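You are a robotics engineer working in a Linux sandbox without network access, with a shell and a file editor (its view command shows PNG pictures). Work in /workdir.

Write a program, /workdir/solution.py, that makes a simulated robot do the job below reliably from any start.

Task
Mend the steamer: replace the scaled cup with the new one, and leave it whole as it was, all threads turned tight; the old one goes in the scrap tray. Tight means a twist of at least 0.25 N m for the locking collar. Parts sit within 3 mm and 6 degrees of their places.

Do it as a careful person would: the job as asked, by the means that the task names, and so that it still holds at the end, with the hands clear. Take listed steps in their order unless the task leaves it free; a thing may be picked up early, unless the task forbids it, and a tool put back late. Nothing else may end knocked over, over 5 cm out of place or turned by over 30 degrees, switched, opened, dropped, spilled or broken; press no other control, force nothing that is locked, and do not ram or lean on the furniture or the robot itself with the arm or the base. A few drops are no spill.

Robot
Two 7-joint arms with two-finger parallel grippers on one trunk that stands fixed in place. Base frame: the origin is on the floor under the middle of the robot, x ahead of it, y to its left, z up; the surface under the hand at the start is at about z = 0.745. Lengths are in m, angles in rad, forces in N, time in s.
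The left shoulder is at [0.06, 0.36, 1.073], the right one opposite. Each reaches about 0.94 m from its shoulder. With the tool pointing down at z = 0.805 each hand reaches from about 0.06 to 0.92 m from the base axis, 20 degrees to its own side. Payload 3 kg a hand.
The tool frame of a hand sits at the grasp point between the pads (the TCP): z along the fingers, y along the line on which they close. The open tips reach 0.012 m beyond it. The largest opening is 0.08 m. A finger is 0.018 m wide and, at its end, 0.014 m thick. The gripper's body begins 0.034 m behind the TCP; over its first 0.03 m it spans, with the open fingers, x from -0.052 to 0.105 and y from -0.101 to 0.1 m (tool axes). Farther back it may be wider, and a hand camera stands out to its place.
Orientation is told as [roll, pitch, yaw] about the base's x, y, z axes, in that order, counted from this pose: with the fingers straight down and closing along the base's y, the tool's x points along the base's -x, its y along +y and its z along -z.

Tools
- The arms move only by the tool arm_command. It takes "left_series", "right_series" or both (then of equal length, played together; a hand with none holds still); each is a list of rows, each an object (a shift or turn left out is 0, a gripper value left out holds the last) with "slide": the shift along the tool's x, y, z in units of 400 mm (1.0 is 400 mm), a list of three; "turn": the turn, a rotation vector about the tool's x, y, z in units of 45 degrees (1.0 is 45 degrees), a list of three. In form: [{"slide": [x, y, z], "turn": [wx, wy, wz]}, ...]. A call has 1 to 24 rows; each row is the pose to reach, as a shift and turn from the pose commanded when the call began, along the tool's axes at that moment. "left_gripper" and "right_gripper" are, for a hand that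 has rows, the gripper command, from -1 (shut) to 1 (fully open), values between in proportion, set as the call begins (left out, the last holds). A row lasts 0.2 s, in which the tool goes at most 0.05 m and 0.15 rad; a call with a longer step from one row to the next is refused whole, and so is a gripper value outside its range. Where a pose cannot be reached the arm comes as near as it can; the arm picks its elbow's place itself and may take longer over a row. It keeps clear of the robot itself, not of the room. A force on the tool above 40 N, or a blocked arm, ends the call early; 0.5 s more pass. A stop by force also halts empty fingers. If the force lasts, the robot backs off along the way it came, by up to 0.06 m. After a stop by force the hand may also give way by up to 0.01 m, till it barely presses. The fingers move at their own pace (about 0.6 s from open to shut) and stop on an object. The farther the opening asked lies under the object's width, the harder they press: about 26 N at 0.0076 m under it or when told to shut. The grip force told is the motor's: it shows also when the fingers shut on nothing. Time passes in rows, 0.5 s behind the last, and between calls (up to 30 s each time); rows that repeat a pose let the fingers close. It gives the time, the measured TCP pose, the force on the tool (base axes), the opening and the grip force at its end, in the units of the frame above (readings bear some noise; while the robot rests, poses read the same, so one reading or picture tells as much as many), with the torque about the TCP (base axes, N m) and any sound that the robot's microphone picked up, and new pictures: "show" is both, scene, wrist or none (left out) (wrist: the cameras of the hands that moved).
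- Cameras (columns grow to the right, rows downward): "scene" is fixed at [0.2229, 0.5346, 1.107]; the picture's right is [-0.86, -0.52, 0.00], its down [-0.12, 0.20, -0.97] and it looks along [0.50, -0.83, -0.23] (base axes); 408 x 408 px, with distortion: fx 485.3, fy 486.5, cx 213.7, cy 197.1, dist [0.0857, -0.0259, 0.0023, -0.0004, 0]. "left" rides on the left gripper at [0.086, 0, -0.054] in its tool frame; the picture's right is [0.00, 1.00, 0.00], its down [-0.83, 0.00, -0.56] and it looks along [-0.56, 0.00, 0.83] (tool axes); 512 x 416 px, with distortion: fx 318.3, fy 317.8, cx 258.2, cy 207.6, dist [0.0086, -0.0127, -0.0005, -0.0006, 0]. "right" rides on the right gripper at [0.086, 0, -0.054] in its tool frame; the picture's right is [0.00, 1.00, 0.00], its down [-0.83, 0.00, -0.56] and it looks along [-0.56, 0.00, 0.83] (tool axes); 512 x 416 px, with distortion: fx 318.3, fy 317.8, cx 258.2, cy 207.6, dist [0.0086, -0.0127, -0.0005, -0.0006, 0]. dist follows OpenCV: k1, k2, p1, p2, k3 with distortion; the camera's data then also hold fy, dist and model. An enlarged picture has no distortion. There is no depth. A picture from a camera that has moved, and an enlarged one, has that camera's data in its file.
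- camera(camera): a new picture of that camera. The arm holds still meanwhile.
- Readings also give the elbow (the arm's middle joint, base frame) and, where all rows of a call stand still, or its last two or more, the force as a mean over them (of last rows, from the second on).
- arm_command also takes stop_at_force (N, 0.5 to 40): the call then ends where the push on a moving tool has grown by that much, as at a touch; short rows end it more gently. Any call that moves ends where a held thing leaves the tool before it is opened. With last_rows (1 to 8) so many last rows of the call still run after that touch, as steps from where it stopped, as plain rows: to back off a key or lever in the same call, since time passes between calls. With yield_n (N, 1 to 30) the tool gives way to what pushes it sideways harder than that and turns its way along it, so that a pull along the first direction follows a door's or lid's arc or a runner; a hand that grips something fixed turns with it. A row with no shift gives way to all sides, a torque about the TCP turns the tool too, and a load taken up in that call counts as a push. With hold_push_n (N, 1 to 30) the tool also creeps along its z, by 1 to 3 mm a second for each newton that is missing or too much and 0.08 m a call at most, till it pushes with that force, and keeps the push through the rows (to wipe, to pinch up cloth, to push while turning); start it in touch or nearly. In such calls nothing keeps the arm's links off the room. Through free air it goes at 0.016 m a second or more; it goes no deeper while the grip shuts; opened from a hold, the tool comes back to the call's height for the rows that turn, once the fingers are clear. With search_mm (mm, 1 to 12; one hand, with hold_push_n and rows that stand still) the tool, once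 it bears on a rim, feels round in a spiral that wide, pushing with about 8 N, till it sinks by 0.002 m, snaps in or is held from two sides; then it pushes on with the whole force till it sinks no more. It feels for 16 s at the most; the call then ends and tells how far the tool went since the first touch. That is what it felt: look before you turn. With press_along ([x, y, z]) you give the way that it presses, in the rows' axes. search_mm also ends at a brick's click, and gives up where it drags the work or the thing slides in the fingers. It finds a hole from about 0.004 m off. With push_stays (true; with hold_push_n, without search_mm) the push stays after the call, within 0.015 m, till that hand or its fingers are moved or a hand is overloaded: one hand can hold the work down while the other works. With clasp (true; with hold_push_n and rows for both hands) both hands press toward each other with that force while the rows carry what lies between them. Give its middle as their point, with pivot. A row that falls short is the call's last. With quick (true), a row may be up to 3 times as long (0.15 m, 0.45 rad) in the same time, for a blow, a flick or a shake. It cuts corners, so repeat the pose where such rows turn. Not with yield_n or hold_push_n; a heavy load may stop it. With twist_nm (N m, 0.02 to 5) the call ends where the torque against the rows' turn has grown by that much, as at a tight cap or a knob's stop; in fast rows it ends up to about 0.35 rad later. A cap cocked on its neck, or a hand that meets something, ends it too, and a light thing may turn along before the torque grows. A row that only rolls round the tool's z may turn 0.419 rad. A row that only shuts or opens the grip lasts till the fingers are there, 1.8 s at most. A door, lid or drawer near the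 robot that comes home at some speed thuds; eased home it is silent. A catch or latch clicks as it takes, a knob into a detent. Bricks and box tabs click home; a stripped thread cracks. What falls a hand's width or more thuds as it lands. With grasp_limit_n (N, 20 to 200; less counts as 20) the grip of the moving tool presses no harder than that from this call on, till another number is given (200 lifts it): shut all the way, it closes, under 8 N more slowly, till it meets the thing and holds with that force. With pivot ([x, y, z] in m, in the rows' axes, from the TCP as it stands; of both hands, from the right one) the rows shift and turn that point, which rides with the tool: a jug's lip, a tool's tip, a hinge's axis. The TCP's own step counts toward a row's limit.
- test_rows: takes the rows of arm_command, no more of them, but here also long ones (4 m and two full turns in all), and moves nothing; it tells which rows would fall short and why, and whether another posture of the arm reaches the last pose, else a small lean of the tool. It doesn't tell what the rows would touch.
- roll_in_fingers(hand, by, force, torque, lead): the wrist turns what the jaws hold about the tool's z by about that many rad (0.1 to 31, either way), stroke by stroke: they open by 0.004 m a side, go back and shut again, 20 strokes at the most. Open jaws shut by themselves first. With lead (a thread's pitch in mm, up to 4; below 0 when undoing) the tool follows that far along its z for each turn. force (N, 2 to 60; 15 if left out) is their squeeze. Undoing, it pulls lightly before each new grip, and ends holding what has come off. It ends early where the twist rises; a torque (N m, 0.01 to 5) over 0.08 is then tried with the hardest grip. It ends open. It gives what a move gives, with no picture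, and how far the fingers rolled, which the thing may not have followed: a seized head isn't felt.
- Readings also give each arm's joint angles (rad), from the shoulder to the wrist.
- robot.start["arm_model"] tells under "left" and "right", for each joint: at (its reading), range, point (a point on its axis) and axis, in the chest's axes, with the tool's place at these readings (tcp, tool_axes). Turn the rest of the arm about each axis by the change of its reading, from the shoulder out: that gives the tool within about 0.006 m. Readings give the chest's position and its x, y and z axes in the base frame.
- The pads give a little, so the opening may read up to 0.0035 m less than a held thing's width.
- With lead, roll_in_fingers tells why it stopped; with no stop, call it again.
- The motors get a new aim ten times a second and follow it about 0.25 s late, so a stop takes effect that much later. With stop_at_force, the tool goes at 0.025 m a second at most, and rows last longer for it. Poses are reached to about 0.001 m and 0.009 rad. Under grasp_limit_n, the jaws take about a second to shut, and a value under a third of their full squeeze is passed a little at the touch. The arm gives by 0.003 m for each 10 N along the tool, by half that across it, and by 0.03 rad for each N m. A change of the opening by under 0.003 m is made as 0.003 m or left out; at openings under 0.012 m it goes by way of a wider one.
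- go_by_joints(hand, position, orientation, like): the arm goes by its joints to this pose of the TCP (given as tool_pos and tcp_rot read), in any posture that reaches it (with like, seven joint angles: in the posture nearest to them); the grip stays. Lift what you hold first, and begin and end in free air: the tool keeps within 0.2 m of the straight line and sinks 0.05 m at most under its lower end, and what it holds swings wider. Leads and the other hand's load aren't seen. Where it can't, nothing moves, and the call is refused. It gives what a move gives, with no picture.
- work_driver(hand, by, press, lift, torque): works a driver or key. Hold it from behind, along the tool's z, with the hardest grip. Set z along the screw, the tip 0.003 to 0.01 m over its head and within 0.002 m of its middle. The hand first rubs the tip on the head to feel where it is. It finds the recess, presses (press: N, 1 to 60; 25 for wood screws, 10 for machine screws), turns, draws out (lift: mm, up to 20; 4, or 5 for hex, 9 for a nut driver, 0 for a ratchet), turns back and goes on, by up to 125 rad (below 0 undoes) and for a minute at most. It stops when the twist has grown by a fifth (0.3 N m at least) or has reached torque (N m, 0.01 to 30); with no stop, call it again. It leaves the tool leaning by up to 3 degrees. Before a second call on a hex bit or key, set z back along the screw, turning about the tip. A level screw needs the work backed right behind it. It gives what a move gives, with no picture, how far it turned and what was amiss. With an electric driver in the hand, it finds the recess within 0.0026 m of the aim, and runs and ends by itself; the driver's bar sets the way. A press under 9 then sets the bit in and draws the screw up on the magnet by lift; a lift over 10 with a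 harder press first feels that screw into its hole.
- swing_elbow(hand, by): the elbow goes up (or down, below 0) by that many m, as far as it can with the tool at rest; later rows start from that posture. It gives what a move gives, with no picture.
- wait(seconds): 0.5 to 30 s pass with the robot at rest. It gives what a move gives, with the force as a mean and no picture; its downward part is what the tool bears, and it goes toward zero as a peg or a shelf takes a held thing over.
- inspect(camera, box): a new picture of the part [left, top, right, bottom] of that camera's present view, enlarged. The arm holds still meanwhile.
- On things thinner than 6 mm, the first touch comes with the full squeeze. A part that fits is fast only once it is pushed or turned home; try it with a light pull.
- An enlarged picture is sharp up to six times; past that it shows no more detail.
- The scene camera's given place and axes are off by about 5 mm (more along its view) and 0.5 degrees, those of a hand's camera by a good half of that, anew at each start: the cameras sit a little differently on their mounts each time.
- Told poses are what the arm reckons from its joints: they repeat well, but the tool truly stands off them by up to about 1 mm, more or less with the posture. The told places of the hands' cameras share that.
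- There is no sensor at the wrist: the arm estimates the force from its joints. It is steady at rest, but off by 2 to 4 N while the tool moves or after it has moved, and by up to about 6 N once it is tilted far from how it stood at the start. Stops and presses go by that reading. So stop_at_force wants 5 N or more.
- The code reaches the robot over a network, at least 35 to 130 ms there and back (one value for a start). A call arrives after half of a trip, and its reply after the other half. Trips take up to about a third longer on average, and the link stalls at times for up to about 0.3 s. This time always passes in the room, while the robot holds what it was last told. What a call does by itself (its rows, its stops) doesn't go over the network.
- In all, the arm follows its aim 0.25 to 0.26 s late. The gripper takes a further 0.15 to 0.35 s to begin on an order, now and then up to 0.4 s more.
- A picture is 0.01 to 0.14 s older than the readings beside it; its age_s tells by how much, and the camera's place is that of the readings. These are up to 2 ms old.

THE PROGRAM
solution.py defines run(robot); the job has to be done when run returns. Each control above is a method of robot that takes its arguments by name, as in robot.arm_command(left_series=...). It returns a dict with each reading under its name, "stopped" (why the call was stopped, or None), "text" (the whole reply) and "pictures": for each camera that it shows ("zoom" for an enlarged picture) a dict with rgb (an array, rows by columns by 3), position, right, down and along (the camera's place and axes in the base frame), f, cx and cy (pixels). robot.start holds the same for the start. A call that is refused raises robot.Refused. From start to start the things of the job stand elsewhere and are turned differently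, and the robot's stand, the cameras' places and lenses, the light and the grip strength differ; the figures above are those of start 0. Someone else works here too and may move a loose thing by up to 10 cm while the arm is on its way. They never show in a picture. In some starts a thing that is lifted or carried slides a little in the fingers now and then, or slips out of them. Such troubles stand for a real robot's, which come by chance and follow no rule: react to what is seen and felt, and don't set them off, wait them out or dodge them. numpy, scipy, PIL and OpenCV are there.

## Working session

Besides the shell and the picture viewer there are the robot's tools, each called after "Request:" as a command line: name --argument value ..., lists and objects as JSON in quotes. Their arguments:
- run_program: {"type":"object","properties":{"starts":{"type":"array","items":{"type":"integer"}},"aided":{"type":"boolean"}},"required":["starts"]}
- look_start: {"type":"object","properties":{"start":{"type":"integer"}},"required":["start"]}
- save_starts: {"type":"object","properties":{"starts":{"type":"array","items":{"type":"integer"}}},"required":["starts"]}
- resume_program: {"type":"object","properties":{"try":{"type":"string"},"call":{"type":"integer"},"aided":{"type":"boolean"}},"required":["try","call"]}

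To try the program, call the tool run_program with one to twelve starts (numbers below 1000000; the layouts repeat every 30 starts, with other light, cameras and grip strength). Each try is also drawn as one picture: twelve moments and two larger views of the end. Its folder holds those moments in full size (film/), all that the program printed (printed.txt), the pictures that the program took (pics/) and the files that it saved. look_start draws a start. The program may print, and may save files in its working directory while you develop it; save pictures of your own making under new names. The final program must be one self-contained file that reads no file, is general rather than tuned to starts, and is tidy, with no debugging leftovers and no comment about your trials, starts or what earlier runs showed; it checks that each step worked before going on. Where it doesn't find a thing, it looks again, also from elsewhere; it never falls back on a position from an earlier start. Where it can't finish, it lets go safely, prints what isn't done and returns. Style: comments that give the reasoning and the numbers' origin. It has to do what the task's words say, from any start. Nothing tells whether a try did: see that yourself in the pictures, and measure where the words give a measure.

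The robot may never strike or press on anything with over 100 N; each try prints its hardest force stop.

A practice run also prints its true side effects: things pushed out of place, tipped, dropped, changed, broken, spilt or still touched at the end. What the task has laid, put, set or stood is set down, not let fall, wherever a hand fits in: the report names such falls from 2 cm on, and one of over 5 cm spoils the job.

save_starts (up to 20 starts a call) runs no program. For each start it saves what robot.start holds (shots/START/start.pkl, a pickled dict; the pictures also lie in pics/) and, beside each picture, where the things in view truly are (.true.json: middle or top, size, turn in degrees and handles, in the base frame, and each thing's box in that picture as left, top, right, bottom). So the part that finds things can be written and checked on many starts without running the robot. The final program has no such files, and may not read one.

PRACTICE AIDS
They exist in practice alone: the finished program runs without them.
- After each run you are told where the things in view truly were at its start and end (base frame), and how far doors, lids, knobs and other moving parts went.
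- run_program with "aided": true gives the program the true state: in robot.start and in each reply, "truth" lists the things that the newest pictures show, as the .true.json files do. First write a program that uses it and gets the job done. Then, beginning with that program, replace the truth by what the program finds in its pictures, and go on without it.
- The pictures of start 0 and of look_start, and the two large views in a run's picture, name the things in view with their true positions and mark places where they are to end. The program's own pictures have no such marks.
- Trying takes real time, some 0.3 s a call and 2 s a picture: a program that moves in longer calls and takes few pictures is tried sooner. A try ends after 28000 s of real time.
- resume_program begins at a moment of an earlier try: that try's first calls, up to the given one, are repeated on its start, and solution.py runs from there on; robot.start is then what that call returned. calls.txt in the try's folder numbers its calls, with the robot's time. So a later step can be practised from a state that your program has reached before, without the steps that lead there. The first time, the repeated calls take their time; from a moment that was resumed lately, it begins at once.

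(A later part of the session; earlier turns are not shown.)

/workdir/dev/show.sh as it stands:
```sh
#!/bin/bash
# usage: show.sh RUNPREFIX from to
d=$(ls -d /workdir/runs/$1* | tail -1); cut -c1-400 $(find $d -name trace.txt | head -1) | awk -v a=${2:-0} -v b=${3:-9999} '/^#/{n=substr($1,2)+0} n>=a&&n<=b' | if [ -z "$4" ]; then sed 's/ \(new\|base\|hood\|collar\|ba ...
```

```bash
cd /workdir; head -c 29000 src/e_job.py
```

```text
# ------------------------------------------------------------------------------------ the job

TRAY = Shape(*[(r, z, NONE) for r, z in ((52, 0), (82, 0), (82, 18), (52, 18), (52, 0))])  # a ring that holds its walls
TOUCH = 6         # N: the force reading wanders by up to 4 N while the tool moves
PITCH = 0.003     # of the collar's thread
THREAD = 4 * np.pi
STROKE = 3.8      # rad: well inside the 5.7 that the last joint has
HOLD_DOWN = 24    # N: the base is loose and turns at 0.2 N m; pressed so, it stands 1 N m
STEADY = 10       # N: enough to keep the base from being dragged while the collar runs free
SNUG = 0.25       # N m: the most that the reading shows while the thread runs free
TIGHT = 0.72      # N m: leaves the 0.25 asked for well covered, whatever the reading's error
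ATTEMPTS = 6      # at each step
LOW = BOARD + 0.015  # parts are carried so low that one which slips stays upright
PINCH_RADIUS = 0.052  # where the hood's wall is, 17 mm under its rim
PINCH_SIDE = 1.2  # rad round from the near side, where the leaning hand would line up with the forearm


class Job:
    """Knows where everything is, and does the steps."""

    def __init__(self, robot):
        self.robot = robot
        self.left, self.right = self.arms = Arm(robot, 'left'), Arm(robot, 'right')
        self.old_cup, self.new_cup = (Part(name, CUP, 0.085, 0.045, 0.045, grip_height=0.054, width=0.052,
                                           tilts=(0.0, np.pi / 2, np.pi)) for name in ('scaled cup', 'new cup'))
        self.basket = Part('herb basket', BASKET, 0.099, 0.083, 0.083, grip_height=0.030, width=0.051)
        self.collar = Part('locking collar', COLLAR, 0.087, 0.081, 0.075, grip_height=0.059, width=0.055,
                           tilts=(0.0, np.pi / 2 + 0.21))
        # The hood is wider than the hand opens, so it is pinched by its wall, under the rim.
        self.hood = Part('face hood', HOOD, 0.148, 0.138, 0.136, grip_height=0.072, width=0.003, opening=0.03)
        self.parts = self.old_cup, self.new_cup, self.basket, self.collar, self.hood
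        self.stack = {part: part.seat for part in self.parts if part is not self.new_cup}  # on the base
        self.wound = THREAD  # how far the collar is screwed on
        self.base = self.tray = self.spots = None

    # What is where

    def steamer(self):
        return [(BASE, 0.0)] + [(part.shape, height) for part, height in self.stack.items()]

    def top(self):
        return max(height + shape.height for shape, height in self.steamer())

    def things(self, but=None):
        """Everything known to stand on the table, as (shape, pose)."""
        things = [(part.shape, part.pose) for part in self.parts if part.pose and not part.lost and part is not but]
        if self.base and but is not self.base:
            things += [(shape, self.base.raised(height)) for shape, height in self.steamer()]
        if self.tray is not None:
            things.append((TRAY, Pose(self.tray)))
        return things

    def gaps(self, points, place, frame, but=None):
        """The room between the hand at that pose and each thing."""
        points = Pose(place, frame).to_world(points)
        return np.array([shape.distance(pose.to_local(points)).min() if apart(place, pose.foot) < 0.38 else 1.0
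                         for shape, pose in self.things(but)] + [1.0])

    # Getting about

    def travel(self, arm, place, frame):
        """Up, across and down, no higher than it takes to pass everything by 25 mm."""
        points, start, first = arm.points(), arm.place, arm.frame
        angle, axes = arm.swing(place, frame)

        def clearances(place, frame):
            return np.r_[self.gaps(points, place, frame), place[2] + (points @ frame[2]).min() - BOARD]

        room = np.minimum(0.028, np.minimum(clearances(start, first), clearances(place, frame))) - 0.003
        shares = np.linspace(0, 1, int(np.linalg.norm(place - start) / 0.02 + angle / 0.15) + 2)
        for height in np.arange(min(start[2], place[2]), 1.2, 0.005):
            a, b = np.r_[start[:2], max(start[2], height)], np.r_[place[:2], max(place[2], height)]
            if all((clearances(a + share * (b - a), axes(share)) > room).all() for share in shares):
                break
        pace = 0.025 if arm.load else 0.045
        if a[2] > start[2]:
            arm.go(a, first, pace)
        if b[2] > place[2]:
            arm.go(b, frame, pace)
            arm.tuck_elbow()
        arm.go(place, frame, pace)
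        arm.tuck_elbow()

    def pass_low(self, arm, far):
        """Take the load low beside the steamer on the way to or from a place, so it is high for least long."""
        way = (far - self.base.foot) * [1, 1, 0]
        points = arm.points()
        for distance in np.arange(0.11, np.linalg.norm(way) - 0.04, 0.01):
            spot = np.r_[(self.base.foot + distance * unit(way))[:2], LOW]
            pose = arm.carrying(arm.load.shape.resting(spot, arm.heading(spot)))
            if self.gaps(points, *pose).min() > 0.018 and arm.stretch(*pose) < EASY_REACH:
                return self.travel(arm, *pose)

    def rest(self, arm):
        """High on its own side, out of the other arm's way."""
        place = arm.shoulder + [0.28, 0.02 * arm.outward, 0.07]
        if np.linalg.norm(arm.place - place) > 0.02:
            self.travel(arm, place, facing(0.0))

    def arm_for(self, *points):
        """The arm that holds a part, else the one with least to stretch for these places, made ready."""
        arm = min(self.arms, key=lambda arm: 0 if arm.load else max(apart(arm.shoulder, point) for point in points))
        self.rest(self.right if arm is self.left else self.left)
        if not arm.calibrated:
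            self.calibrate(arm)
        return arm

    def choose(self, arm, options, but=None):
        """Of (cost, poses, ...) the one that is in easy reach, leaves the hand room, and costs least."""
        points = arm.points()

        def price(option):
            cost, poses = option[:2]
            cost += 200 * max(0, max(arm.stretch(*pose) for pose in poses) - EASY_REACH)
            cost += 10 * max(0, abs(arm.twist(*poses[0])) - 2.4)
            return cost + 150 * max(0, 0.02 - self.gaps(points, *poses[0], but).min())

        for option in sorted(options, key=price)[:20]:
            if self.gaps(points, *option[1][0], but).min() > 0.003 and arm.reaches(*option[1][0]):
                return option
        raise Mishap(f'there is no room for the {arm.side} hand')

    def turns(self, part):
        """How far the hand may be turned from its arm's heading for that part."""
        return np.linspace(-0.4, 0.4, 5) if part is self.hood else np.linspace(-1.6, 1.6, 17)

    # Looking

    def look_at(self, arm, body, pose, distance, lean=0.0, spin=0.0):
        """A picture of a body from above its top, the hand leaning as far as its reach demands."""
        top = max(height + shape.height for shape, height in body)
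        aim = pose.to_world(0.45 * top * UP)
        for lean in np.arange(lean, 0.8, 0.05):
            frame = facing(arm.heading(aim), lean, spin)
            sight = frame @ [-np.sin(0.5), 0, np.cos(0.5)]  # a little above the picture's middle, clear of the fingers
            lowest = ((arm.points() - CAMERA) @ frame[2]).min()
            away = max(distance, (0.55 * top + 0.015 - lowest) / -sight[2])
            place = aim - away * sight - frame @ CAMERA
            if arm.stretch(place, frame) < EASY_REACH:
                break
        self.travel(arm, place, frame)
        return arm.look()

    def overviews(self, arm, around):
        """Wide pictures of the table round a place, each from somewhere else."""
        for shift in ((-0.12, 0.0), (-0.15, -0.15), (-0.3, 0.15), (-0.4, -0.05)):
            place = np.array([np.clip(around[0] + shift[0], 0.3, 0.62), around[1] + shift[1] * arm.outward, 1.12])
            place[1] = arm.outward * np.clip(place[1] * arm.outward, -0.1, 0.4)
            self.travel(arm, place, facing(np.arctan2(around[1] - place[1], 0.5)))
            yield arm.look()

    def blockers(self, arm, but):
        held = [(arm.load.shape, arm.load_pose())] if arm.load else []
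        return held + [(shape, pose) for shape, pose in self.things(but) if shape is not TRAY]

    def guesses(self, arm, body, tilts, last, but):
        """Where a body was last, and then its likeliest poses in wide pictures, farther and farther round."""
        yield last
        shape, blockers = body[0][0], self.blockers(arm, but)
        for span, view in zip((0.2, 0.2, 0.32, 0.4), self.overviews(arm, last.foot)):
            hits = [hit for start in attitudes(shape, np.r_[last.foot[:2], BOARD], tilts)
                    for hit in scan(view, body, start, span, blockers)[:4]]
            tried = []
            for score, pose in sorted(hits, key=lambda hit: -hit[0]):
                if score > CHANCE + 0.05 and len(tried) < 2 and vacant(shape, pose, blockers + tried):
                    tried.append((shape, pose))
                    yield pose

    def close_look(self, arm, body, tilts, guess, but):
        """The exact pose of a body if it rests within 20 mm of the guess, or None."""
        shape = body[0][0]
        middle = shape.middle(guess)
        # Only a look along a lying part tells its mouth from its foot.
        spin = wrap(2 * (guess.heading - arm.heading(middle))) / 2 if 1 < guess.tilt < 2 else 0.0
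        view = self.look_at(arm, body, guess, 0.16 + shape.radius, spin=spin)
        levels = [TRAY_FLOOR] if apart(middle, self.tray) < 0.05 else [BOARD, TABLE]
        starts = [start for level in levels for start in attitudes(shape, np.r_[middle[:2], level], tilts)]
        return likeliest(view, body, starts, self.blockers(arm, but))

    def see_steamer(self, arm):
        for guess in self.guesses(arm, self.steamer(), (0.0,), self.base, self.base):
            pose = self.close_look(arm, self.steamer(), (0.0,), guess, self.base)
            if pose:
                self.base = pose
                return
        raise Mishap('the steamer is not to be found as it should be')

    def steamer_in(self, arm, view):
        """Whether a picture shows the steamer standing where it was; notes its exact place."""
        body, blockers = self.steamer(), self.blockers(arm, self.base)
        score, pose = fit([view], body, slide(view, body, self.base, 0.012, blockers)[1], STANDING, blockers)
        if score > SURE:
            self.base = pose
        return score > SURE

    def perched(self, arm, part, spot, tilts, upright=()):
        """The pose of a part that rests askew on an edge at that spot (or in an `upright` pose), or None.

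        From one side the steamer's own rings would pass for a part's rim, so it has to fit from two.
        """
        views = [self.look_at(arm, part.body, Pose(spot), 0.2, spin=spin) for spin in (-1.3, 1.3)]
        coarse, blockers = [view.shrunk(3) for view in views], self.blockers(arm, part)
        starts = [slide(coarse[0], part.body, part.shape.resting(spot, heading, tilt), 0.02, blockers)[1]
                  for heading, tilt in lattice(np.arange(12) * np.pi / 6, tilts)]
        poses = [fit(coarse, part.body, start, FREE, blockers)[1] for start in starts + list(upright)]
        score, pose = max((fit(views, part.body, pose, FREE, blockers) for pose in poses), key=lambda hit: hit[0])
        print('! perched', part.name, round(score, 2), part.shape.middle(pose).round(3), np.degrees(pose.tilt).round(1))
        return Pose(pose.foot, tipped(np.arctan2(*pose.axis[1::-1]), pose.tilt)) if score > SURE else None

    def see_part(self, arm, part):
        """Find a part that is in no hand. One that got away over the steamer may be on it again."""
        pose, last = None, part.pose
        if apart(last.foot, self.base.foot) < 0.09:
            self.see_steamer(arm)
            sunk = [self.base.raised(height) for height in np.arange(part.rest, part.entry + 0.003, 0.004)]
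            pose = self.perched(arm, part, self.base.raised(part.entry - 0.008).foot, (0.15, 0.3, 0.5, 0.7), sunk)
            if pose and np.linalg.norm(pose.foot - sunk[0].foot) < 0.003 and pose.tilt < 0.06:
                self.stack[part], part.pose, part.lost = part.rest, None, False
                return
        if part.lost:
            last = part.shape.resting(np.r_[last.foot[:2], BOARD])
        tilts = part.tilts if part.fallen else (0.0,)
        for guess in () if pose else self.guesses(arm, part.body, tilts, last, part):
            pose = self.close_look(arm, part.body, tilts, guess, part)
            if pose and 1 < pose.tilt < 2:
                pose = self.close_look(arm, part.body, tilts, pose, part)
            spot = np.r_[part.shape.middle(guess)[:2], BOARD + 0.003]
            if not pose and part.fallen and vacant(part.shape, guess, self.blockers(arm, part)):
                pose = self.perched(arm, part, spot, (0.2, 0.45, 1.2, 1.95))
            if pose:
                break
        if pose is None:
            raise Mishap(f'the {part.name} is not to be found')
        part.pose, part.lost = pose, False
        if part.fallen: print('! fallen', part.name, part.shape.middle(pose).round(3), np.degrees([pose.tilt, pose.heading]).round())

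    def see_tray(self, arm):
        for view in self.overviews(arm, self.tray):
            tray = find_tray(view)
            if tray is not None:
                self.tray = tray
                return
        raise Mishap('the scrap tray is not to be found')

    def see_load(self, arm, view):
        """Measure how the load sits in the fingers. If the picture is no good, the last measure stands."""
        score, pose = find_held(view, arm.load.body, arm.load_pose(), Pose(arm.place, arm.frame))
        if score > 0.3:
            arm.note_load(pose)

    def survey(self):
        """Find the steamer, the new cup, the tray and room to put things down."""
        middle = Pose([0.72, 0.0, BOARD])  # of what the two hands reach together
        views = []
        for ahead, aside in ((0.40, 0.2), (0.52, 0.16), (0.33, 0.33)):
            for arm in sorted(self.arms, key=lambda arm: abs(arm.place[1])):
                self.travel(arm, np.array([ahead, aside * arm.outward, 1.15]), facing(-aside * arm.outward))
            views += [arm.look() for arm in self.arms]
            score, self.base = max((hit for view in views for hit in scan(view, self.steamer(), middle, 0.32)[:1]),
                                   key=lambda hit: hit[0])
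            if score < SURE:
                self.base = None
                continue
            hits = [hit for view in views for hit in scan(view, self.new_cup.body, self.base, 0.4, self.things())]
            score, cup = max((hit for hit in hits if apart(hit[1].foot, self.base.foot) > 0.085), key=lambda hit: hit[0])
            trays = [tray for tray in map(find_tray, views) if tray is not None]
            if score > SURE and trays:
                self.new_cup.pose, self.tray, self.spots = cup, trays[-1], bare_spots(views)
                return
        raise Stuck('the steamer, the new cup and the tray are not all to be found')

    def calibrate(self, arm):
        """Measure how the camera sits on the hand, from views of the steamer with the hand turned."""
        self.see_steamer(arm)
        views, poses, body = [], [], self.steamer()
        for distance, lean, spin in ((0.22, 0, 1.3), (0.22, 0, -1.3), (0.22, 0, 0), (0.28, 0.3, 0), (0.36, 0, 0)):
            views.append(self.look_at(arm, body, self.base, distance, lean, spin))
            start = slide(views[-1], body, self.base, 0.02)[1]
            score, pose = fit(views[-1:], body, start, np.array([0.008] * 3 + [FIXED] * 3))
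            if score < SURE:
                raise Mishap('the steamer has been moved')
            poses.append(pose)
        score, mount, pose = calibrate(views, body, poses, arm.mount)
        if score < SURE:
            raise Mishap('the views of the steamer do not agree')
        arm.mount, arm.calibrated, self.base = mount, True, pose

    # Taking and putting

    def grip_pose(self, arm, part, heading, lean):
        """The tool's place, from the foot of an upright part, and its axes."""
        if part is self.hood:
            heading -= PINCH_SIDE * arm.outward
            inward = np.array([np.cos(heading), np.sin(heading), 0.0])
            return part.grip_height * UP - PINCH_RADIUS * inward, facing(heading, HOOD_SLOPE, np.pi / 2 * arm.outward)
        # A leaning finger reaches deeper with its corner; only 14 mm of a cup stand out of the base.
        corner = 0.012 * (np.cos(lean) - 1) + 0.009 * np.sin(lean)
        return (part.grip_height + corner) * UP, facing(heading, lean)

    def grasp(self, arm, part, pose, goal):
        """Close the fingers on a standing part, leaning so that the same grip also reaches the goal."""
        heading = arm.heading(pose.foot)
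        cocked = turn(np.cross(UP, pose.axis) / np.sinc(pose.tilt / np.pi))
        options = []
        for lean, offset in lattice(np.arange(0, 0.65, 0.08), self.turns(part)):
            place, frame = self.grip_pose(arm, part, heading + offset, lean)
            there = self.grip_pose(arm, part, arm.heading(goal), lean)
            poses = [(pose.foot + cocked @ place + rise * UP, cocked @ frame) for rise in (0.0, 0.06)]
            options.append((4 * lean + abs(offset), poses + [(goal + there[0], there[1])], heading + offset))
        _, poses, heading = self.choose(arm, options, but=self.base if part in self.stack else part)
        self.approach(arm, part, *poses[0])
        self.shut_on(arm, part)
        self.take_up(arm, part, Pose(pose.foot, cocked @ turn(heading * UP)))

    def before(self, part, place, frame):
        """Where the TCP is, backed off along the fingers, when their tips clear the part by 15 mm."""
        pose = self.base.raised(self.stack[part]) if part in self.stack else part.pose
        points = (pose.to_world(part.shape.surface()) - place) @ frame
        return place + (points[abs(points[:, 0]) < 0.025, 2].min() - 0.027) * frame[:, 2] if part is not self.hood \
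            else place - 0.046 * frame[:, 2]

    def approach(self, arm, part, place, frame):
        """Bring the open fingers round a part, after a last look that it is still there."""
        self.travel(arm, self.before(part, place, frame), frame)
        arm.set_fingers(part.opening)
        body, pose, but = (self.steamer(), self.base, self.base) if part in self.stack else (part.body, part.pose, part)
        score, seen = fit([arm.look()], body, pose, STANDING, self.blockers(arm, but))
        if score < 0.4 or apart(seen.foot, pose.foot) > 0.003:
            raise Mishap(f'the {part.name} is no longer where it was')
        if arm.move(place, frame, 0.005, stop_at_force=TOUCH) and np.linalg.norm(arm.place - place) > 0.002:
            raise Mishap(f'the fingers met something on their way to the {part.name}')

    def shut_on(self, arm, part):
        arm.set_fingers(0.0)
        if not arm.grips(part):
            raise Mishap(f'the fingers missed the {part.name}')

    def take_up(self, arm, part, pose):
        """From now on the part rides with the hand; the pose's heading marks the way that the hand faces."""
        arm.load, part.pose = part, None
        arm.note_load(pose)
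        self.stack.pop(part, None)

    def lower(self, arm, height):
        """Lower the load till it is borne; gives how far above that height its foot has stopped."""
        for force in (TOUCH, TOUCH + 2):  # the first stop may be the reading's noise
            drop = arm.load_pose().foot[2] - height + 0.004
            arm.move(arm.place - drop * UP, pace=0.004, stop_at_force=force)
            short = arm.load_pose().foot[2] - height
            if short < 0.002:
                break
        return short

    def let_go(self, arm, part):
        arm.load = None
        arm.set_fingers(part.opening)
        arm.go(self.before(part, arm.place, arm.frame), pace=0.015)

    def set_down(self, arm, spot, tilt=0.0, turns=None):
        """Stand the load on a spot (or lay it there), turned from the arm's heading by one of `turns`."""
        part = arm.load
        low = np.r_[spot[:2], max(LOW, spot[2] + 0.015) if spot[2] < TRAY_FLOOR else TRAY_RIM + 0.008]
        options = [(abs(offset), [arm.carrying(part.shape.resting(low, arm.heading(spot) + offset, tilt))], offset)
                   for offset in (self.turns(part) if turns is None else turns)]
        _, poses, offset = self.choose(arm, options)
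        self.travel(arm, *poses[0])
        self.see_load(arm, arm.look())
        heading = arm.heading(spot) + offset
        arm.go(*arm.carrying(part.shape.resting(spot + 0.012 * UP, heading, tilt)), 0.005)
        pose = part.shape.resting(spot, heading, tilt)
        if self.lower(arm, pose.foot[2]) > 0.004:
            raise Mishap(f'something is in the way where the {part.name} was to stand')
        part.pose = pose
        self.let_go(arm, part)

    def stand_up(self, arm, part):
        """Turn a fallen part one step toward upright, or else take it to where there is room for that.

        The hand takes it leaning sideways with the camera low, and sets it down leaning the other
        way. The leans are those at which the gripper's body just clears the table at both ends.
        """
        pose, middle = part.pose, part.shape.middle(part.pose)
        step = int(np.argmin(abs(np.array(part.tilts) - pose.tilt)))
        lying = part.tilts[step] < np.pi
        options = []
        for heading in [pose.heading] if lying else arm.heading(middle) + np.arange(12) * np.pi / 6:
            held = Pose(pose.foot, tipped(heading, pose.tilt))
            end = held.to_world((part.grip_height - 0.01 if lying else 0.01) * UP)
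            if 1.0 < abs(wrap(heading - arm.heading(middle))) < 2.2:
                options.append((0, [(end, facing(heading + np.pi, 0.45 if lying else 0.62))], held, step - 1))
            for lean in (0.0, 0.15, 0.3):
                tip = facing(arm.heading(middle), lean) @ facing(arm.heading(middle)).T
                for spin in (0, np.pi):
                    options.append((1 + 4 * lean, [(middle if lying else end, tip @ facing(heading + spin))], held, step))
                    if lying and part.shape is CUP:  # by its ends, at the top of its rim
                        options.append((1.5 + 4 * lean, [(middle + 0.021 * UP, tip @ facing(heading + spin + np.pi / 2))], held, step))
        _, poses, held, step = self.choose(arm, options, but=part)
        self.approach(arm, part, *poses[0])
        self.shut_on(arm, part)
        spot = self.free_spot(arm, part)
        self.take_up(arm, part, held)
        arm.go(arm.place + 0.025 * UP, pace=0.008)
        self.set_down(arm, spot, part.tilts[step], np.pi / 2 * np.array([0.8, 1, 1.2, -0.8, -1, -1.2]))

    def find_upright(self, arm, part):
        for _ in range(5):
            self.see_part(arm, part)
            if not part.pose or part.pose.tilt < 1:
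                return
            self.stand_up(arm, part)
        raise Stuck(f'the {part.name} cannot be stood up')

    def free_spot(self, arm, part):
        """Bare table near the steamer, with room for the hand between it and everything else."""
        reach = apart(self.spots, arm.shoulder)
        # Nearer than 0.55 m the hand would line up with the forearm; beyond 0.75 m it has to lean.
        cost = apart(self.spots, self.base.foot) + 5 * np.maximum(0, abs(reach - 0.65) - 0.1)
        cost += 5 * np.maximum(0, -0.18 - self.spots[:, 1] * arm.outward)  # the other arm rests there
        for shape, pose in self.things(part):
            cost += 4 * np.maximum(0, 0.13 + shape.radius + part.shape.radius - apart(self.spots, pose.foot))
        return self.spots[cost.argmin()]

    def lift_off(self, arm):
        """Draw the load straight up off the steamer, and see that it came alone."""
        part, place, height = arm.load, arm.place, arm.load_pose().foot[2] - self.base.foot[2]
        arm.go(place + (self.top() + 0.012 - height) * UP, pace=0.008)
        view = arm.look()
        self.see_load(arm, view)
        if not self.steamer_in(arm, view):
            arm.move(place, pace=0.004, stop_at_force=15)
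            self.stack[part] = height
            self.let_go(arm, part)
            raise Mishap(f'the {part.name} has not come off alone')

    def fetch(self, arm, part, goal):
        """Get a part into the hand, from wherever it was last seen."""
        if part in self.stack:
            self.see_steamer(arm)
        pose = part.pose or self.base.raised(self.stack[part])
        if part is self.collar and part in self.stack:
            self.unscrew(arm)
        else:
            self.grasp(arm, part, pose, goal)
        if apart(pose.foot, self.base.foot) < 0.05:
            self.lift_off(arm)
        else:
            arm.go(arm.place + max(LOW - pose.foot[2], 0.02) * UP, pace=0.005)

    def over_steamer(self, arm, height):
        """The tool's pose with the load upright on the steamer's axis."""
        return arm.carrying(arm.load.shape.resting(self.base.foot + height * UP, arm.heading(self.base.foot)))

    def line_up(self, arm):
        """Bring the load over the steamer, measuring both in one picture."""
        self.pass_low(arm, arm.load_pose().foot)
        place, frame = self.over_steamer(arm, self.top() + 0.016)
        if arm.load is not self.hood:
            place -= 0.1 * frame[:, 2] * [1, 1, 0]  # a leaning camera sees the base only from farther back
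        self.travel(arm, place, frame)
        for _ in range(2):
            view, assumed = arm.look(), arm.load_pose()
            self.see_load(arm, view)
            if not self.steamer_in(arm, view):
                self.see_steamer(arm)
                raise Mishap('the steamer was not seen past the load')
            slid = np.linalg.norm(arm.load_pose().foot - assumed.foot)
            self.travel(arm, *self.over_steamer(arm, self.top() + 0.01))
            if slid < 0.002:  # a fit from far off is less exact, so that one is repeated
                break

    def put_on(self, arm):
        """Lower the load onto the steamer till it rests, and let go."""
        part = arm.load
        self.line_up(arm)
        arm.move(*self.over_steamer(arm, part.entry + 0.004), 0.004, stop_at_force=TOUCH)
        rest = self.base.foot[2] + part.rest
        short = self.lower(arm, rest)
        if short > 0.003 and part is not self.hood:
            print('! search', part.name, short)
            arm.press(8, rows=3, search_mm=3)
            arm.press(1)
            short = self.lower(arm, rest)
        if short > 0.003:
            raise Mishap(f'the {part.name} has caught {short * 1000:.0f} mm short of its place')
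        self.stack[part] = part.rest
        self.let_go(arm, part)

    # The collar's thread

    def wind(self, angle):
        """Keep count of how far the collar is screwed on, and so of its height."""
        self.wound += angle
        self.stack[self.collar] = self.collar.rest - np.clip(self.wound, 0, THREAD) * PITCH / (2 * np.pi)

    def grip_collar(self, arm, way, again):
        """Take hold of the collar at the beginning of a stroke that way (1 is anticlockwise)."""
        place = self.base.foot + (self.stack[self.collar] + self.collar.grip_height) * UP
        frame = facing(arm.heading(place), 0.0, arm.easy_spin - way * STROKE / 2)
        if again:
            # Turning has centred the hand on the thread better than any picture, so it stays there.
            arm.press(1)
            place[:2] = arm.place[:2]
            arm.set_fingers(self.collar.opening)
            arm.roll(-way * STROKE * 0.45 - arm.twist(arm.place, arm.frame), 0.4)
            arm.go(place, frame)
        else:
            self.approach(arm, self.collar, place, frame)
        self.shut_on(arm, self.collar)

    def unscrew(self, arm):
        again = False
        while not again or self.wound > -2:  # a third of a turn to spare
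            self.grip_collar(arm, 1, again)
            angle = STROKE
            if not again:
                arm.press(HOLD_DOWN)
                angle -= arm.roll(0.6, 0.05, hold_push_n=HOLD_DOWN)[1]
            arm.press(STEADY)
            if arm.roll(angle, 0.2, hold_push_n=STEADY)[0]:
                raise Mishap('the collar does not turn')
            self.wind(-STROKE)
            again = True
        arm.press(1)
        self.wound = 0.0
        heading = arm.heading(arm.place) + arm.easy_spin + STROKE / 2
        self.take_up(arm, self.collar, COLLAR.resting(self.base.raised(self.collar.rest).foot, heading))

    def tighten(self, arm):
        """One stroke of the last turn; tells whether it has made the collar tight.

        The twist rises gently while the gasket is squeezed and then steeply, by 0.25 N m for each
        0.012 rad. So wherever the thread does not run free, it is turne
```

```bash
cd /workdir; tail -c +28700 src/e_job.py; cat dev/trace.py; cat dev/dr.sh; cat dev/sh2.sh; cat dev/resume.py; ls dev
```

```text
foot, heading))

    def tighten(self, arm):
        """One stroke of the last turn; tells whether it has made the collar tight.

        The twist rises gently while the gasket is squeezed and then steeply, by 0.25 N m for each
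        0.012 rad. So wherever the thread does not run free, it is turned in steps of that size.
        """
        free = 3  # steps in a row that have felt no resistance
        for _ in range(80):
            room = arm.twist(arm.place, arm.frame) + STROKE / 2
            if room < 0.05:
                break
            if free >= 3:
                stopped, angle = arm.roll(-min(room, 1.6), 0.07, hold_push_n=HOLD_DOWN, twist_nm=0.3)
                free = 0 if stopped else free
            else:
                angle = arm.roll(-0.012, 0.006, hold_push_n=HOLD_DOWN)[1]
                free = free + 1 if arm.read('torque')[2] < SNUG else 0
            self.wind(-angle)
            if free == 0 and arm.read('torque')[2] > TIGHT:
                return True
        return False

    # The steps. Each one begins from what is known, so it can be begun again after a mishap.

    def take_off(self, part):
        arm = self.arm_for(self.base.foot)
        if part.pose:
            self.find_upright(arm, part)
        spot = self.free_spot(arm, part)
        if not arm.load:
            self.fetch(arm, part, spot)
        self.carry_away(arm, spot)

    def carry_away(self, arm, spot):
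        if apart(arm.place, self.base.foot) < 0.08:
            self.pass_low(arm, spot)
        self.set_down(arm, spot)

    def scrap(self):
        arm = self.arm_for(self.base.foot, self.tray)
        if not arm.load:
            self.see_tray(arm)
            if self.old_cup.pose:
                self.find_upright(arm, self.old_cup)
            self.fetch(arm, self.old_cup, self.tray + 0.05 * UP)
        self.carry_away(arm, self.tray)

    def put_in(self, part):
        arm = self.arm_for(self.base.foot, (part.pose or self.base).foot)
        if part.pose:
            self.find_upright(arm, part)
        if part.pose:
            self.fetch(arm, part, self.base.foot + (self.top() + 0.018) * UP)
        if arm.load:
            self.put_on(arm)

    def screw_down(self):
        arm = self.arm_for(self.base.foot)
        self.see_steamer(arm)
        for stroke in range(6):
            self.grip_collar(arm, -1, stroke > 0)
            if self.wound + STROKE < THREAD - 0.8:  # well short of the seat it can go quickly
                arm.press(STEADY)
                self.wind(-arm.roll(-STROKE, 0.2, hold_push_n=STEADY, twist_nm=0.5)[1])
                continue
            arm.press(HOLD_DOWN)
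            if self.tighten(arm):
                arm.press(1)
                self.wind(THREAD - self.wound)
                self.let_go(arm, self.collar)
                return
        raise Stuck('the collar does not come tight')

    def press_hood(self):
        """Push the hood home with the open fingers in its funnel, which keeps the push in the middle."""
        arm = self.arm_for(self.base.foot)
        inside = self.base.foot + (self.hood.seat + 0.079) * UP
        options = [(lean, [(inside + 0.035 * UP, facing(arm.heading(inside), lean))]) for lean in np.arange(0, 0.26, 0.05)]
        self.travel(arm, *self.choose(arm, options)[1][0])
        arm.set_fingers(0.07)
        arm.move(inside - 0.006 * UP, pace=0.005, stop_at_force=TOUCH)
        for force in (24, 32):
            arm.press(force, rows=10)
            if arm.heard('snap'):
                break
        snapped = arm.heard('snap')
        arm.press(1)
        arm.go(inside + 0.035 * UP, pace=0.01)
        if not snapped:
            raise Mishap('the hood has not snapped on')
        self.stack[self.hood] = self.hood.seat

    def steps(self):
        yield 'find the things', self.survey
        for part in self.hood, self.collar, self.basket:
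            yield f'take off the {part.name}', lambda: self.take_off(part)
        yield 'scrap the scaled cup', self.scrap
        for part in self.new_cup, self.basket, self.collar:
            yield f'put on the {part.name}', lambda: self.put_in(part)
        yield 'tighten the collar', self.screw_down
        yield 'put on the face hood', lambda: self.put_in(self.hood)
        yield 'press the hood home', self.press_hood
        yield 'clear the hands', lambda: [self.rest(arm) for arm in self.arms]

    def back_off(self):
        """After a mishap: let things settle, open fingers that carry nothing, and rise clear of the work."""
        reply = self.robot.wait(seconds=1.0)
        for arm in self.arms:
            arm.reply = reply
            if arm.place[2] < 1.0:
                if arm.load:
                    arm.move(arm.place + 0.04 * UP, pace=0.008)
                else:
                    arm.set_fingers(0.03 if arm.width < 0.035 else 0.072)
                    arm.move(arm.place - 0.04 * arm.frame[:, 2], pace=0.01)


def run(robot):
    job = Job(robot)
    for name, step in job.steps():
        print(name)
        for attempt in range(ATTEMPTS):
            try:
                if attempt:
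                    job.back_off()
                step()
                break
            except Mishap as trouble:
                print('MISHAP', trouble)
            except Stuck as trouble:
                print('Not done:', name, '-', trouble)
                return
        else:
            print('Not done:', name)
            return

# ---- development tracing (not part of the final program)
import sys as _sys, time as _time, pickle as _pickle
import builtins as _b
_log=open('trace.txt','w')
def print(*a):
    t=' '.join(str(x) for x in a); _b.print(t,file=_log,flush=True)
    if t.startswith(('MISHAP','Not','!')) or ' - ' in t[:60] or _LOUD: _b.print(f'[{_N[0]}]',t[:200])
_LOUD=False; _N=[0]
def _f(v,n=4): return '['+' '.join(f'%.{n}f'%x for x in v)+']'
class _Proxy:
    def __init__(s,r): s.r=r; s.start=r.start; s.Refused=r.Refused; s.n=0; s.truth={}
    def __getattr__(s,name):
        def call(**k):
            o=getattr(s.r,name)(**k); s.n+=1; _N[0]=s.n
            fr=_sys._getframe(1); names=[]
            while fr and len(names)<5:
                if fr.f_code.co_name not in('play','move','<lambda>','<listcomp>','look'): names.append(fr.f_code.co_name)
                fr=fr.f_back
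            h=k.get('camera') or ('left' if name=='wait' else None) or k.get('hand') or ('left' if 'left_series' in k else 'right')
            if name=='test_rows':
                if 'short' in o['text']: print(f'#{s.n} test',o['text'][:150])
            elif name in('camera','inspect'):
                s.truth={t['name']:t for t in o.get('truth') or [] if 'centre' in t}
                print(f'#{s.n} pic {h}','<'.join(names[:3]),' '.join(f"{n.split()[-1] if 'cup' not in n else n[:3]}={_f(t['centre'],3)}{t['tilt'] or ''}y{t['yaw']:.0f}" for n,t in s.truth.items() if n not in('leaflet','grey work board','vent lid')))
            else:
                L=[l for l in o['text'].split('\n') if not l.startswith(('left_','right_','chest','t:','truth','pictures')) and 'joints allow' not in l and 'stops so far' not in l]
                L=' | '.join(L).replace("; the commanded pose now lies on the row's line, as far along as the tool got",'').replace('the force on the tool changed by as much as was asked','force')
                print(f'#{s.n} {o["t"]} {h[0]}','<'.join(names[:3]),_f(o[h+'_tool_pos']),_f(o[h+'_tcp_rot'],2),'F',_f(o[h+'_force'],0),'Tz %.2f'%o[h+'_torque'][2],'w',o[h+'_grip_width'],'el %.2f'%o[h+'_elbow'][1],'q'+_f(o[h+'_joint angles'],1),L[:300])
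            return o
        return call
def _wrap(name,show):
    f=globals()[name]
    def g(*a,**k):
        r=f(*a,**k)
        if 'find_held' not in [x.name for x in __import__('traceback').extract_stack(limit=5)]: print('      ',name,show(r,a))
        return r
    globals()[name]=g
_wrap('fit',lambda r,a:'%.2f %s'%(r[0],_f(r[1].foot)))
_wrap('find_held',lambda r,a:'%.2f %s tilt %.1f  shift %s'%(r[0],_f(r[1].foot),np.degrees(r[1].tilt),_f((r[1].foot-a[2].foot)@a[3].frame*1e3,1)))
_wrap('calibrate',lambda r,a:'%.2f %s %s'%(r[0],_f(r[1]*1e3,1),_f(r[2].foot)))
_wrap('find_tray',lambda r,a:r)
_run=run
def run(robot):
    _run(_Proxy(robot))

# state snapshots at each step, and resuming from them
def _state(job):
    P=lambda p: p and (p.foot,p.frame)
    return dict(parts=[(P(p.pose),p.fallen,job.stack.get(p)) for p in job.parts],order=[job.parts.index(p) for p in job.stack],wound=job.wound,base=P(job.base),tray=job.tray,
                spots=None if job.spots is None else job.spots.astype('f4'),arms=[(a.mount,a.calibrated) for a in job.arms])
def _restore(job,s):
    P=lambda p: p and Pose(*p)
    for p,(pose,fallen,_) in zip(job.parts,s['parts']): p.pose,p.fallen=P(pose),fallen; p.lost=bool(fallen and pose and pose[0][2]>0.81)
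    job.stack={job.parts[i]:s['parts'][i][2] for i in s['order']}
    job.wound,job.base,job.tray,job.spots=s['wound'],P(s['base']),s['tray'],s['spots'].astype(float)
    for a,(m,c) in zip(job.arms,s['arms']): a.mount,a.calibrated=m,c
_RESUME=None; _STOP=99; _JOB=[None]; _PATCH=None
_steps=Job.steps
def _steps2(job):
    _JOB[0]=job; states={}
    if _RESUME: _restore(job,_RESUME[1])
    if _PATCH: _PATCH(job)
    for i,st in enumerate(_steps(job)):
        if _RESUME and i<_RESUME[0]: continue
        if i>_STOP: return
        states[i]=(_N[0],st[0],_state(job)); _pickle.dump(states,open('states.pkl','wb'))
        yield st
Job.steps=_steps2
#!/bin/bash
# dr.sh TRY STEP STOP DROPS
cd /workdir; python3 dev/resume.py $1 $2 $3; echo "_DROPS=$4" >> dev/_res.py; dev/build.sh dev/trace.py dev/drop.py dev/_res.py
#!/bin/bash
# compact trace: sh2.sh RUN from to THING
W=400 /workdir/dev/show.sh $1 $2 $3 t | python3 -c "
import sys,re
keep=sys.argv[1].split(',') if len(sys.argv)>1 else []
fits=[]
def flush():
    global fits
    if fits: print('     ',len(fits),'fits, best',max(fits,key=lambda l:float(l.split()[1])).strip()); fits=[]
for l in sys.stdin:
    l=l.rstrip()
    if l.strip().startswith('fit '): fits.append(l); continue
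    flush()
    l=re.sub(r'(\w+)=\[[^]]*\]\S* ?',lambda m:m.group(0) if m.group(1) in keep else '',l)
    l=re.sub(r' Tz \S+','',l); l=re.sub(r' el \S+','',l)
    print(l[:200])
flush()
" $4
# usage: resume.py TRY STEP [STOP] -> writes dev/_res.py
import sys,pickle,glob,base64,zlib
d=sorted(glob.glob(f'/workdir/runs/{sys.argv[1]}*'))[-1]
S=pickle.load(open(glob.glob(d+'/**/states.pkl',recursive=True)[0],'rb'))
if len(sys.argv)<3:
    print([(i,n,name) for i,(n,name,_) in S.items()]); sys.exit()
i=int(sys.argv[2]); n,name,s=S[i]
open('/workdir/dev/_res.py','w').write(f"\nimport base64,zlib\n_RESUME=({i},_pickle.loads(zlib.decompress(base64.b64decode({base64.b64encode(zlib.compress(pickle.dumps(s)))!r}))))\n_STOP={sys.argv[3] if len(sys.argv)>3 else 99}\n")
print(d,'call',n,name)
_res.py
_res15.py
ba.pkl
ba.py
build.sh
dr.sh
drop.py
e1.py
e10.py
e11.py
e12.py
e13.py
e14.py
e15.py
e2.py
e3.py
e4.py
e5.py
e6.py
e7.py
e8.py
e9.py
last.sh
left0.png
left1.png
lib0.py
m.png
m2.png
mk.sh
mk15.py
mont.py
ortho.py
ov.py
prof.py
resume.py
right0.png
right1.png
scene0.png
scene1.png
sh2.sh
shapes.py
show.sh
side.py
src_v1
src_v2
src_v3
summ.py
t1.py
t2.py
t3.py
t4.py
t5.py
trace.py
vis.py
x1.py
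x2.py
x3.py
x4.py
x5.py
```

```bash
cd /workdir; ls runs/040_start9 runs/040_start9/pics | head -80; cat runs/040_start9/printed.txt | tail -30; dev/sh2.sh 040 195 240 new,base
```

```text
runs/040_start9:
calls.txt
film
film.png
pics
printed.txt
solution.py
states.pkl
trace.txt

runs/040_start9/pics:
130_right.json
130_right.png
132_right.json
132_right.png
134_right.json
134_right.png
137_right.json
137_right.png
139_right.json
139_right.png
141_right.json
141_right.png
143_right.json
143_right.png
145_right.json
145_right.png
150_right.json
150_right.png
154_right.json
154_right.png
163_right.json
163_right.png
165_right.json
165_right.png
168_right.json
168_right.png
170_right.json
170_right.png
173_right.json
173_right.png
175_right.json
175_right.png
178_right.json
178_right.png
182_right.json
182_right.png
192_right.json
192_right.png
201_right.json
201_right.png
203_right.json
203_right.png
208_right.json
208_right.png
217_right.json
217_right.png
225_right.json
225_right.png
229_right.json
229_right.png
238_right.json
238_right.png
245_left.json
245_left.png
249_left.json
249_left.png
262_left.json
262_left.png
264_left.json
264_left.png
267_left.json
267_left.png
272_left.json
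272_left.png
274_left.json
274_left.png
276_left.json
276_left.png
282_left.json
[46] ! fallen scaled cup [ 0.657 -0.128  0.779] [180.  -3.]
[69] ! fallen scaled cup [0.487 0.182 0.771] [ 90. -20.]
[89] ! fallen scaled cup [0.49  0.181 0.77 ] [0. 4.]
[117] ! drop at 0.045
[119] MISHAP the new cup slipped out of the fingers
[128] ! perched new cup 0.6 [0.712 0.01  0.812] 1.9
[128] ! fallen new cup [0.712 0.01  0.812] [   2. -146.]
[128] MISHAP there is no room for the left hand
[137] ! perched new cup 0.54 [0.713 0.01  0.817] 5.8
[137] ! fallen new cup [0.713 0.01  0.817] [   6. -140.]
[137] MISHAP there is no room for the left hand
[146] ! perched new cup 0.56 [0.713 0.009 0.816] 5.9
[146] ! fallen new cup [0.713 0.009 0.816] [  6. 111.]
[146] MISHAP there is no room for the left hand
[155] ! perched new cup 0.53 [0.712 0.01  0.817] 5.9
[155] ! fallen new cup [0.712 0.01  0.817] [   6. -137.]
[155] MISHAP there is no room for the left hand
[164] ! perched new cup 0.56 [0.713 0.01  0.817] 6.1
[164] ! fallen new cup [0.713 0.01  0.817] [   6. -152.]
[168] MISHAP the new cup is no longer where it was
[177] ! perched new cup 0.36 [0.711 0.009 0.831] 2.1
[188] MISHAP the left arm cannot get to [ 0.83 -0.02  0.89]
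[197] ! perched new cup 0.62 [0.712 0.009 0.812] 1.5
[197] ! fallen new cup [0.712 0.009 0.812] [   1. -151.]
[197] MISHAP there is no room for the left hand
[206] ! perched new cup 0.36 [0.711 0.009 0.831] 2.6
[217] ! perched new cup 0.24 [0.713 0.097 0.787] 105.7
[223] ! perched new cup 0.13 [0.573 0.166 0.775] 82.1
[233] MISHAP the left arm cannot get to [ 0.82 -0.06  0.88]
[233] Not done: put on the new cup
#195 pic left look_at<perched<see_part new=[0.716 0.103 0.780]90y3 base=[0.711 0.010 0.796]y-90 
#196 522.8 l _move2<go<travel [0.7031 0.0030 0.9767] [-0.00 0.00 0.81] F [-1 0 -0] w 0.0725 q[0.5 0.7 -0.0 1.3 0.0 1.1 1.3]
#197 pic left look_at<perched<see_part new=[0.716 0.103 0.780]90y3 base=[0.711 0.010 0.796]y-90 
      118 fits, best fit 0.78 [0.7129 0.0093 0.7887]
! perched new cup 0.62 [0.712 0.009 0.812] 1.5
! fallen new cup [0.712 0.009 0.812] [   1. -151.]
MISHAP there is no room for the left hand
#198 529.3 l back_off<run<run [0.7032 0.0031 0.9766] [-0.00 0.00 0.81] F [-1 1 -0] w 0.0725 q[0.5 0.7 -0.0 1.3 0.0 1.1 1.3]
#199 530.0 l set_fingers<back_off<run [0.7032 0.0031 0.9766] [-0.00 0.00 0.81] F [-1 0 -0] w 0.0725 q[0.5 0.7 -0.0 1.3 0.0 1.1 1.3]
#200 531.8 l _move2<back_off<run [0.7035 0.0031 1.0164] [-0.00 0.00 0.81] F [-2 2 1] w 0.0725 q[0.5 0.7 -0.0 1.3 0.0 1.2 1.3]
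#201 534.8 l _move2<go<travel [0.6920 0.0201 0.9355] [0.00 0.01 -0.49] F [-0 -0 1] w 0.0725 q[0.4 0.7 0.2 1.5 -0.1 1.0 0.1]
#202 pic left look_at<close_look<see_steamer new=[0.716 0.103 0.780]90y3 base=[0.711 0.010 0.796]y-90 
      4 fits, best fit 0.92 [0.7110 0.0092 0.7540]
#203 538.0 l _move2<go<travel [0.7133 0.0190 0.9768] [-0.00 0.00 -1.80] F [0 1 1] w 0.0725 q[0.2 0.7 0.4 1.3 -0.3 1.2 -1.2]
#204 pic left look_at<perched<see_part new=[0.716 0.103 0.780]90y3 base=[0.711 0.010 0.796]y-90 
#205 543.0 l _move2<go<travel [0.7038 0.0023 0.9776] [-0.01 0.00 0.81] F [-2 1 2] w 0.0725 q[0.5 0.7 -0.0 1.3 0.0 1.1 1.3]
#206 pic left look_at<perched<see_part new=[0.716 0.103 0.780]90y3 base=[0.711 0.010 0.796]y-90 
      118 fits, best fit 0.47 [0.7120 0.0090 0.8037]
! perched new cup 0.36 [0.711 0.009 0.831] 2.6
#207 549.6 l _move2<go<travel [0.7090 0.0108 0.9183] [0.01 0.01 -0.49] F [-2 2 0] w 0.0725 q[0.4 0.8 0.2 1.3 -0.1 1.1 0.1]
#208 pic left look_at<close_look<see_part new=[0.716 0.103 0.780]90y3 base=[0.711 0.010 0.796]y-90 
      52 fits, best fit 0.46 [0.7113 0.0060 0.7450]
#209 552.0 l _move2<go<travel [0.5911 0.0111 1.1188] [-0.01 -0.00 -0.00] F [-1 2 0] w 0.0725 q[0.4 0.2 0.2 1.6 -0.0 1.3 0.6]
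#210 553.0 l _move2<go<travel [0.5930 0.0099 1.1211] [0.00 -0.00 -0.00] F [0 2 -1] w 0.0725 q[0.4 0.3 0.2 1.6 -0.0 1.3 0.6]
#211 pic left overviews<guesses<see_part new=[0.716 0.103 0.780]90y3 base=[0.711 0.010 0.796]y-90
#212 565.6 l _move2<go<travel [0.6833 0.1017 0.8883] [-0.01 0.00 -1.30] F [-1 1 2] w 0.0725 q[0.2 0.6 0.2 1.7 -0.2 0.9 -0.8]
#213 pic left look_at<close_look<see_part new=[0.716 0.103 0.780]90y3 base=[0.711 0.010 0.796]y-90 
      52 fits, best fit 0.31 [0.7097 0.0762 0.7798]
#214 568.8 l _move2<go<travel [0.6872 0.1050 0.9020] [0.01 -0.00 -1.70] F [-1 2 -1] w 0.0725 q[0.1 0.6 0.3 1.7 -0.2 0.9 -1.2]
#215 pic left look_at<perched<see_part new=[0.716 0.103 0.780]90y3 base=[0.711 0.010 0.796]y-90 
#216 573.9 l _move2<go<travel [0.6806 0.0885 0.9023] [0.00 0.00 0.90] F [-1 1 2] w 0.0725 q[0.5 0.6 -0.1 1.7 0.1 0.9 1.3]
#217 pic left look_at<perched<see_part new=[0.716 0.103 0.780]90y3 base=[0.711 0.010 0.796]y-90 
      96 fits, best fit 0.34 [0.6914 0.1006 0.7616]
! perched new cup 0.24 [0.713 0.097 0.787] 105.7
#218 580.1 l _move2<go<travel [0.5661 0.1897 0.8892] [0.01 0.00 0.00] F [1 0 -1] w 0.0725 q[0.3 0.2 -0.0 2.3 0.0 0.6 0.3]
#219 pic left look_at<close_look<see_part new=[0.716 0.103 0.780]90y3 base=[0.711 0.010 0.796]y-90
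      52 fits, best fit 0.25 [0.5615 0.1966 0.7795]
#220 585.1 l _move2<go<travel [0.5669 0.1994 0.9021] [0.01 -0.00 -1.62] F [-1 1 1] w 0.0725 q[0.1 0.2 0.2 2.3 -0.1 0.6 -1.3]
#221 pic left look_at<perched<see_part new=[0.716 0.103 0.780]90y3 base=[0.711 0.010 0.796]y-90
#222 590.2 l _move2<go<travel [0.5610 0.1817 0.9021] [0.00 -0.00 0.98] F [-1 4 -0] w 0.0725 q[0.4 0.2 -0.1 2.3 0.0 0.7 1.3]
#223 pic left look_at<perched<see_part new=[0.716 0.103 0.780]90y3 base=[0.711 0.010 0.796]y-90
      96 fits, best fit 0.18 [0.5991 0.1668 0.7747]
! perched new cup 0.13 [0.573 0.166 0.775] 82.1
#224 596.1 l _move2<go<travel [0.5612 -0.0996 1.1203] [0.00 0.00 0.22] F [0 1 1] w 0.0725 q[0.6 0.4 0.1 1.4 -0.1 1.4 1.0]
#225 pic left overviews<guesses<see_part new=[0.716 0.103 0.780]90y3 base=[0.711 0.010 0.796]y-90 
#226 610.8 l _move2<go<travel [0.8379 -0.0496 0.8726] [0.50 -0.25 -1.63] F [-1 1 1] w 0.0725 q[0.3 1.2 0.3 0.9 -0.5 0.5 -0.9]
#227 611.7 l _move2<go<travel [0.8367 -0.0470 0.8721] [0.50 -0.25 -1.63] F [-1 2 1] w 0.0725 q[0.3 1.2 0.3 0.9 -0.5 0.5 -0.9]
#228 pic left look_at<close_look<see_part new=[0.716 0.103 0.780]90y3 base=[0.711 0.010 0.796]y-90 
      52 fits, best fit 0.38 [0.8925 -0.0814 0.7710]
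#229 615.0 l _move2<go<travel [0.8338 -0.0411 0.8820] [0.53 -0.14 -1.83] F [-0 -0 2] w 0.0725 q[0.2 1.1 0.4 1.0 -0.5 0.5 -1.1]
#230 pic left look_at<perched<see_part new=[0.716 0.103 0.780]90y3 base=[0.711 0.010 0.796]y-90 
#231 616.9 l _move2<go<travel [0.8319 -0.0438 0.8829] [0.33 -0.15 -1.33] F [-1 3 1] w 0.0725 q[0.4 1.3 0.2 0.5 -0.4 1.0 -0.7] left hand out of reach, approached as far as the arm can: row 5 (row 5: th
#232 617.8 l _move2<go<travel [0.8309 -0.0428 0.8832] [0.33 -0.15 -1.31] F [-1 0 0] w 0.0725 q[0.5 1.4 0.2 0.4 -0.4 1.0 -0.7] left hand out of reach, approached as far as the arm can: row 1 (row 1: th
#233 618.6 l _move2<go<travel [0.8293 -0.0433 0.8834] [0.32 -0.15 -1.29] F [-0 1 1] w 0.0725 q[0.5 1.4 0.2 0.4 -0.3 1.0 -0.7] left hand out of reach, approached as far as the arm can: row 1 (row 1: th
MISHAP the left arm cannot get to [ 0.82 -0.06  0.88]
Not done: put on the new cup
```

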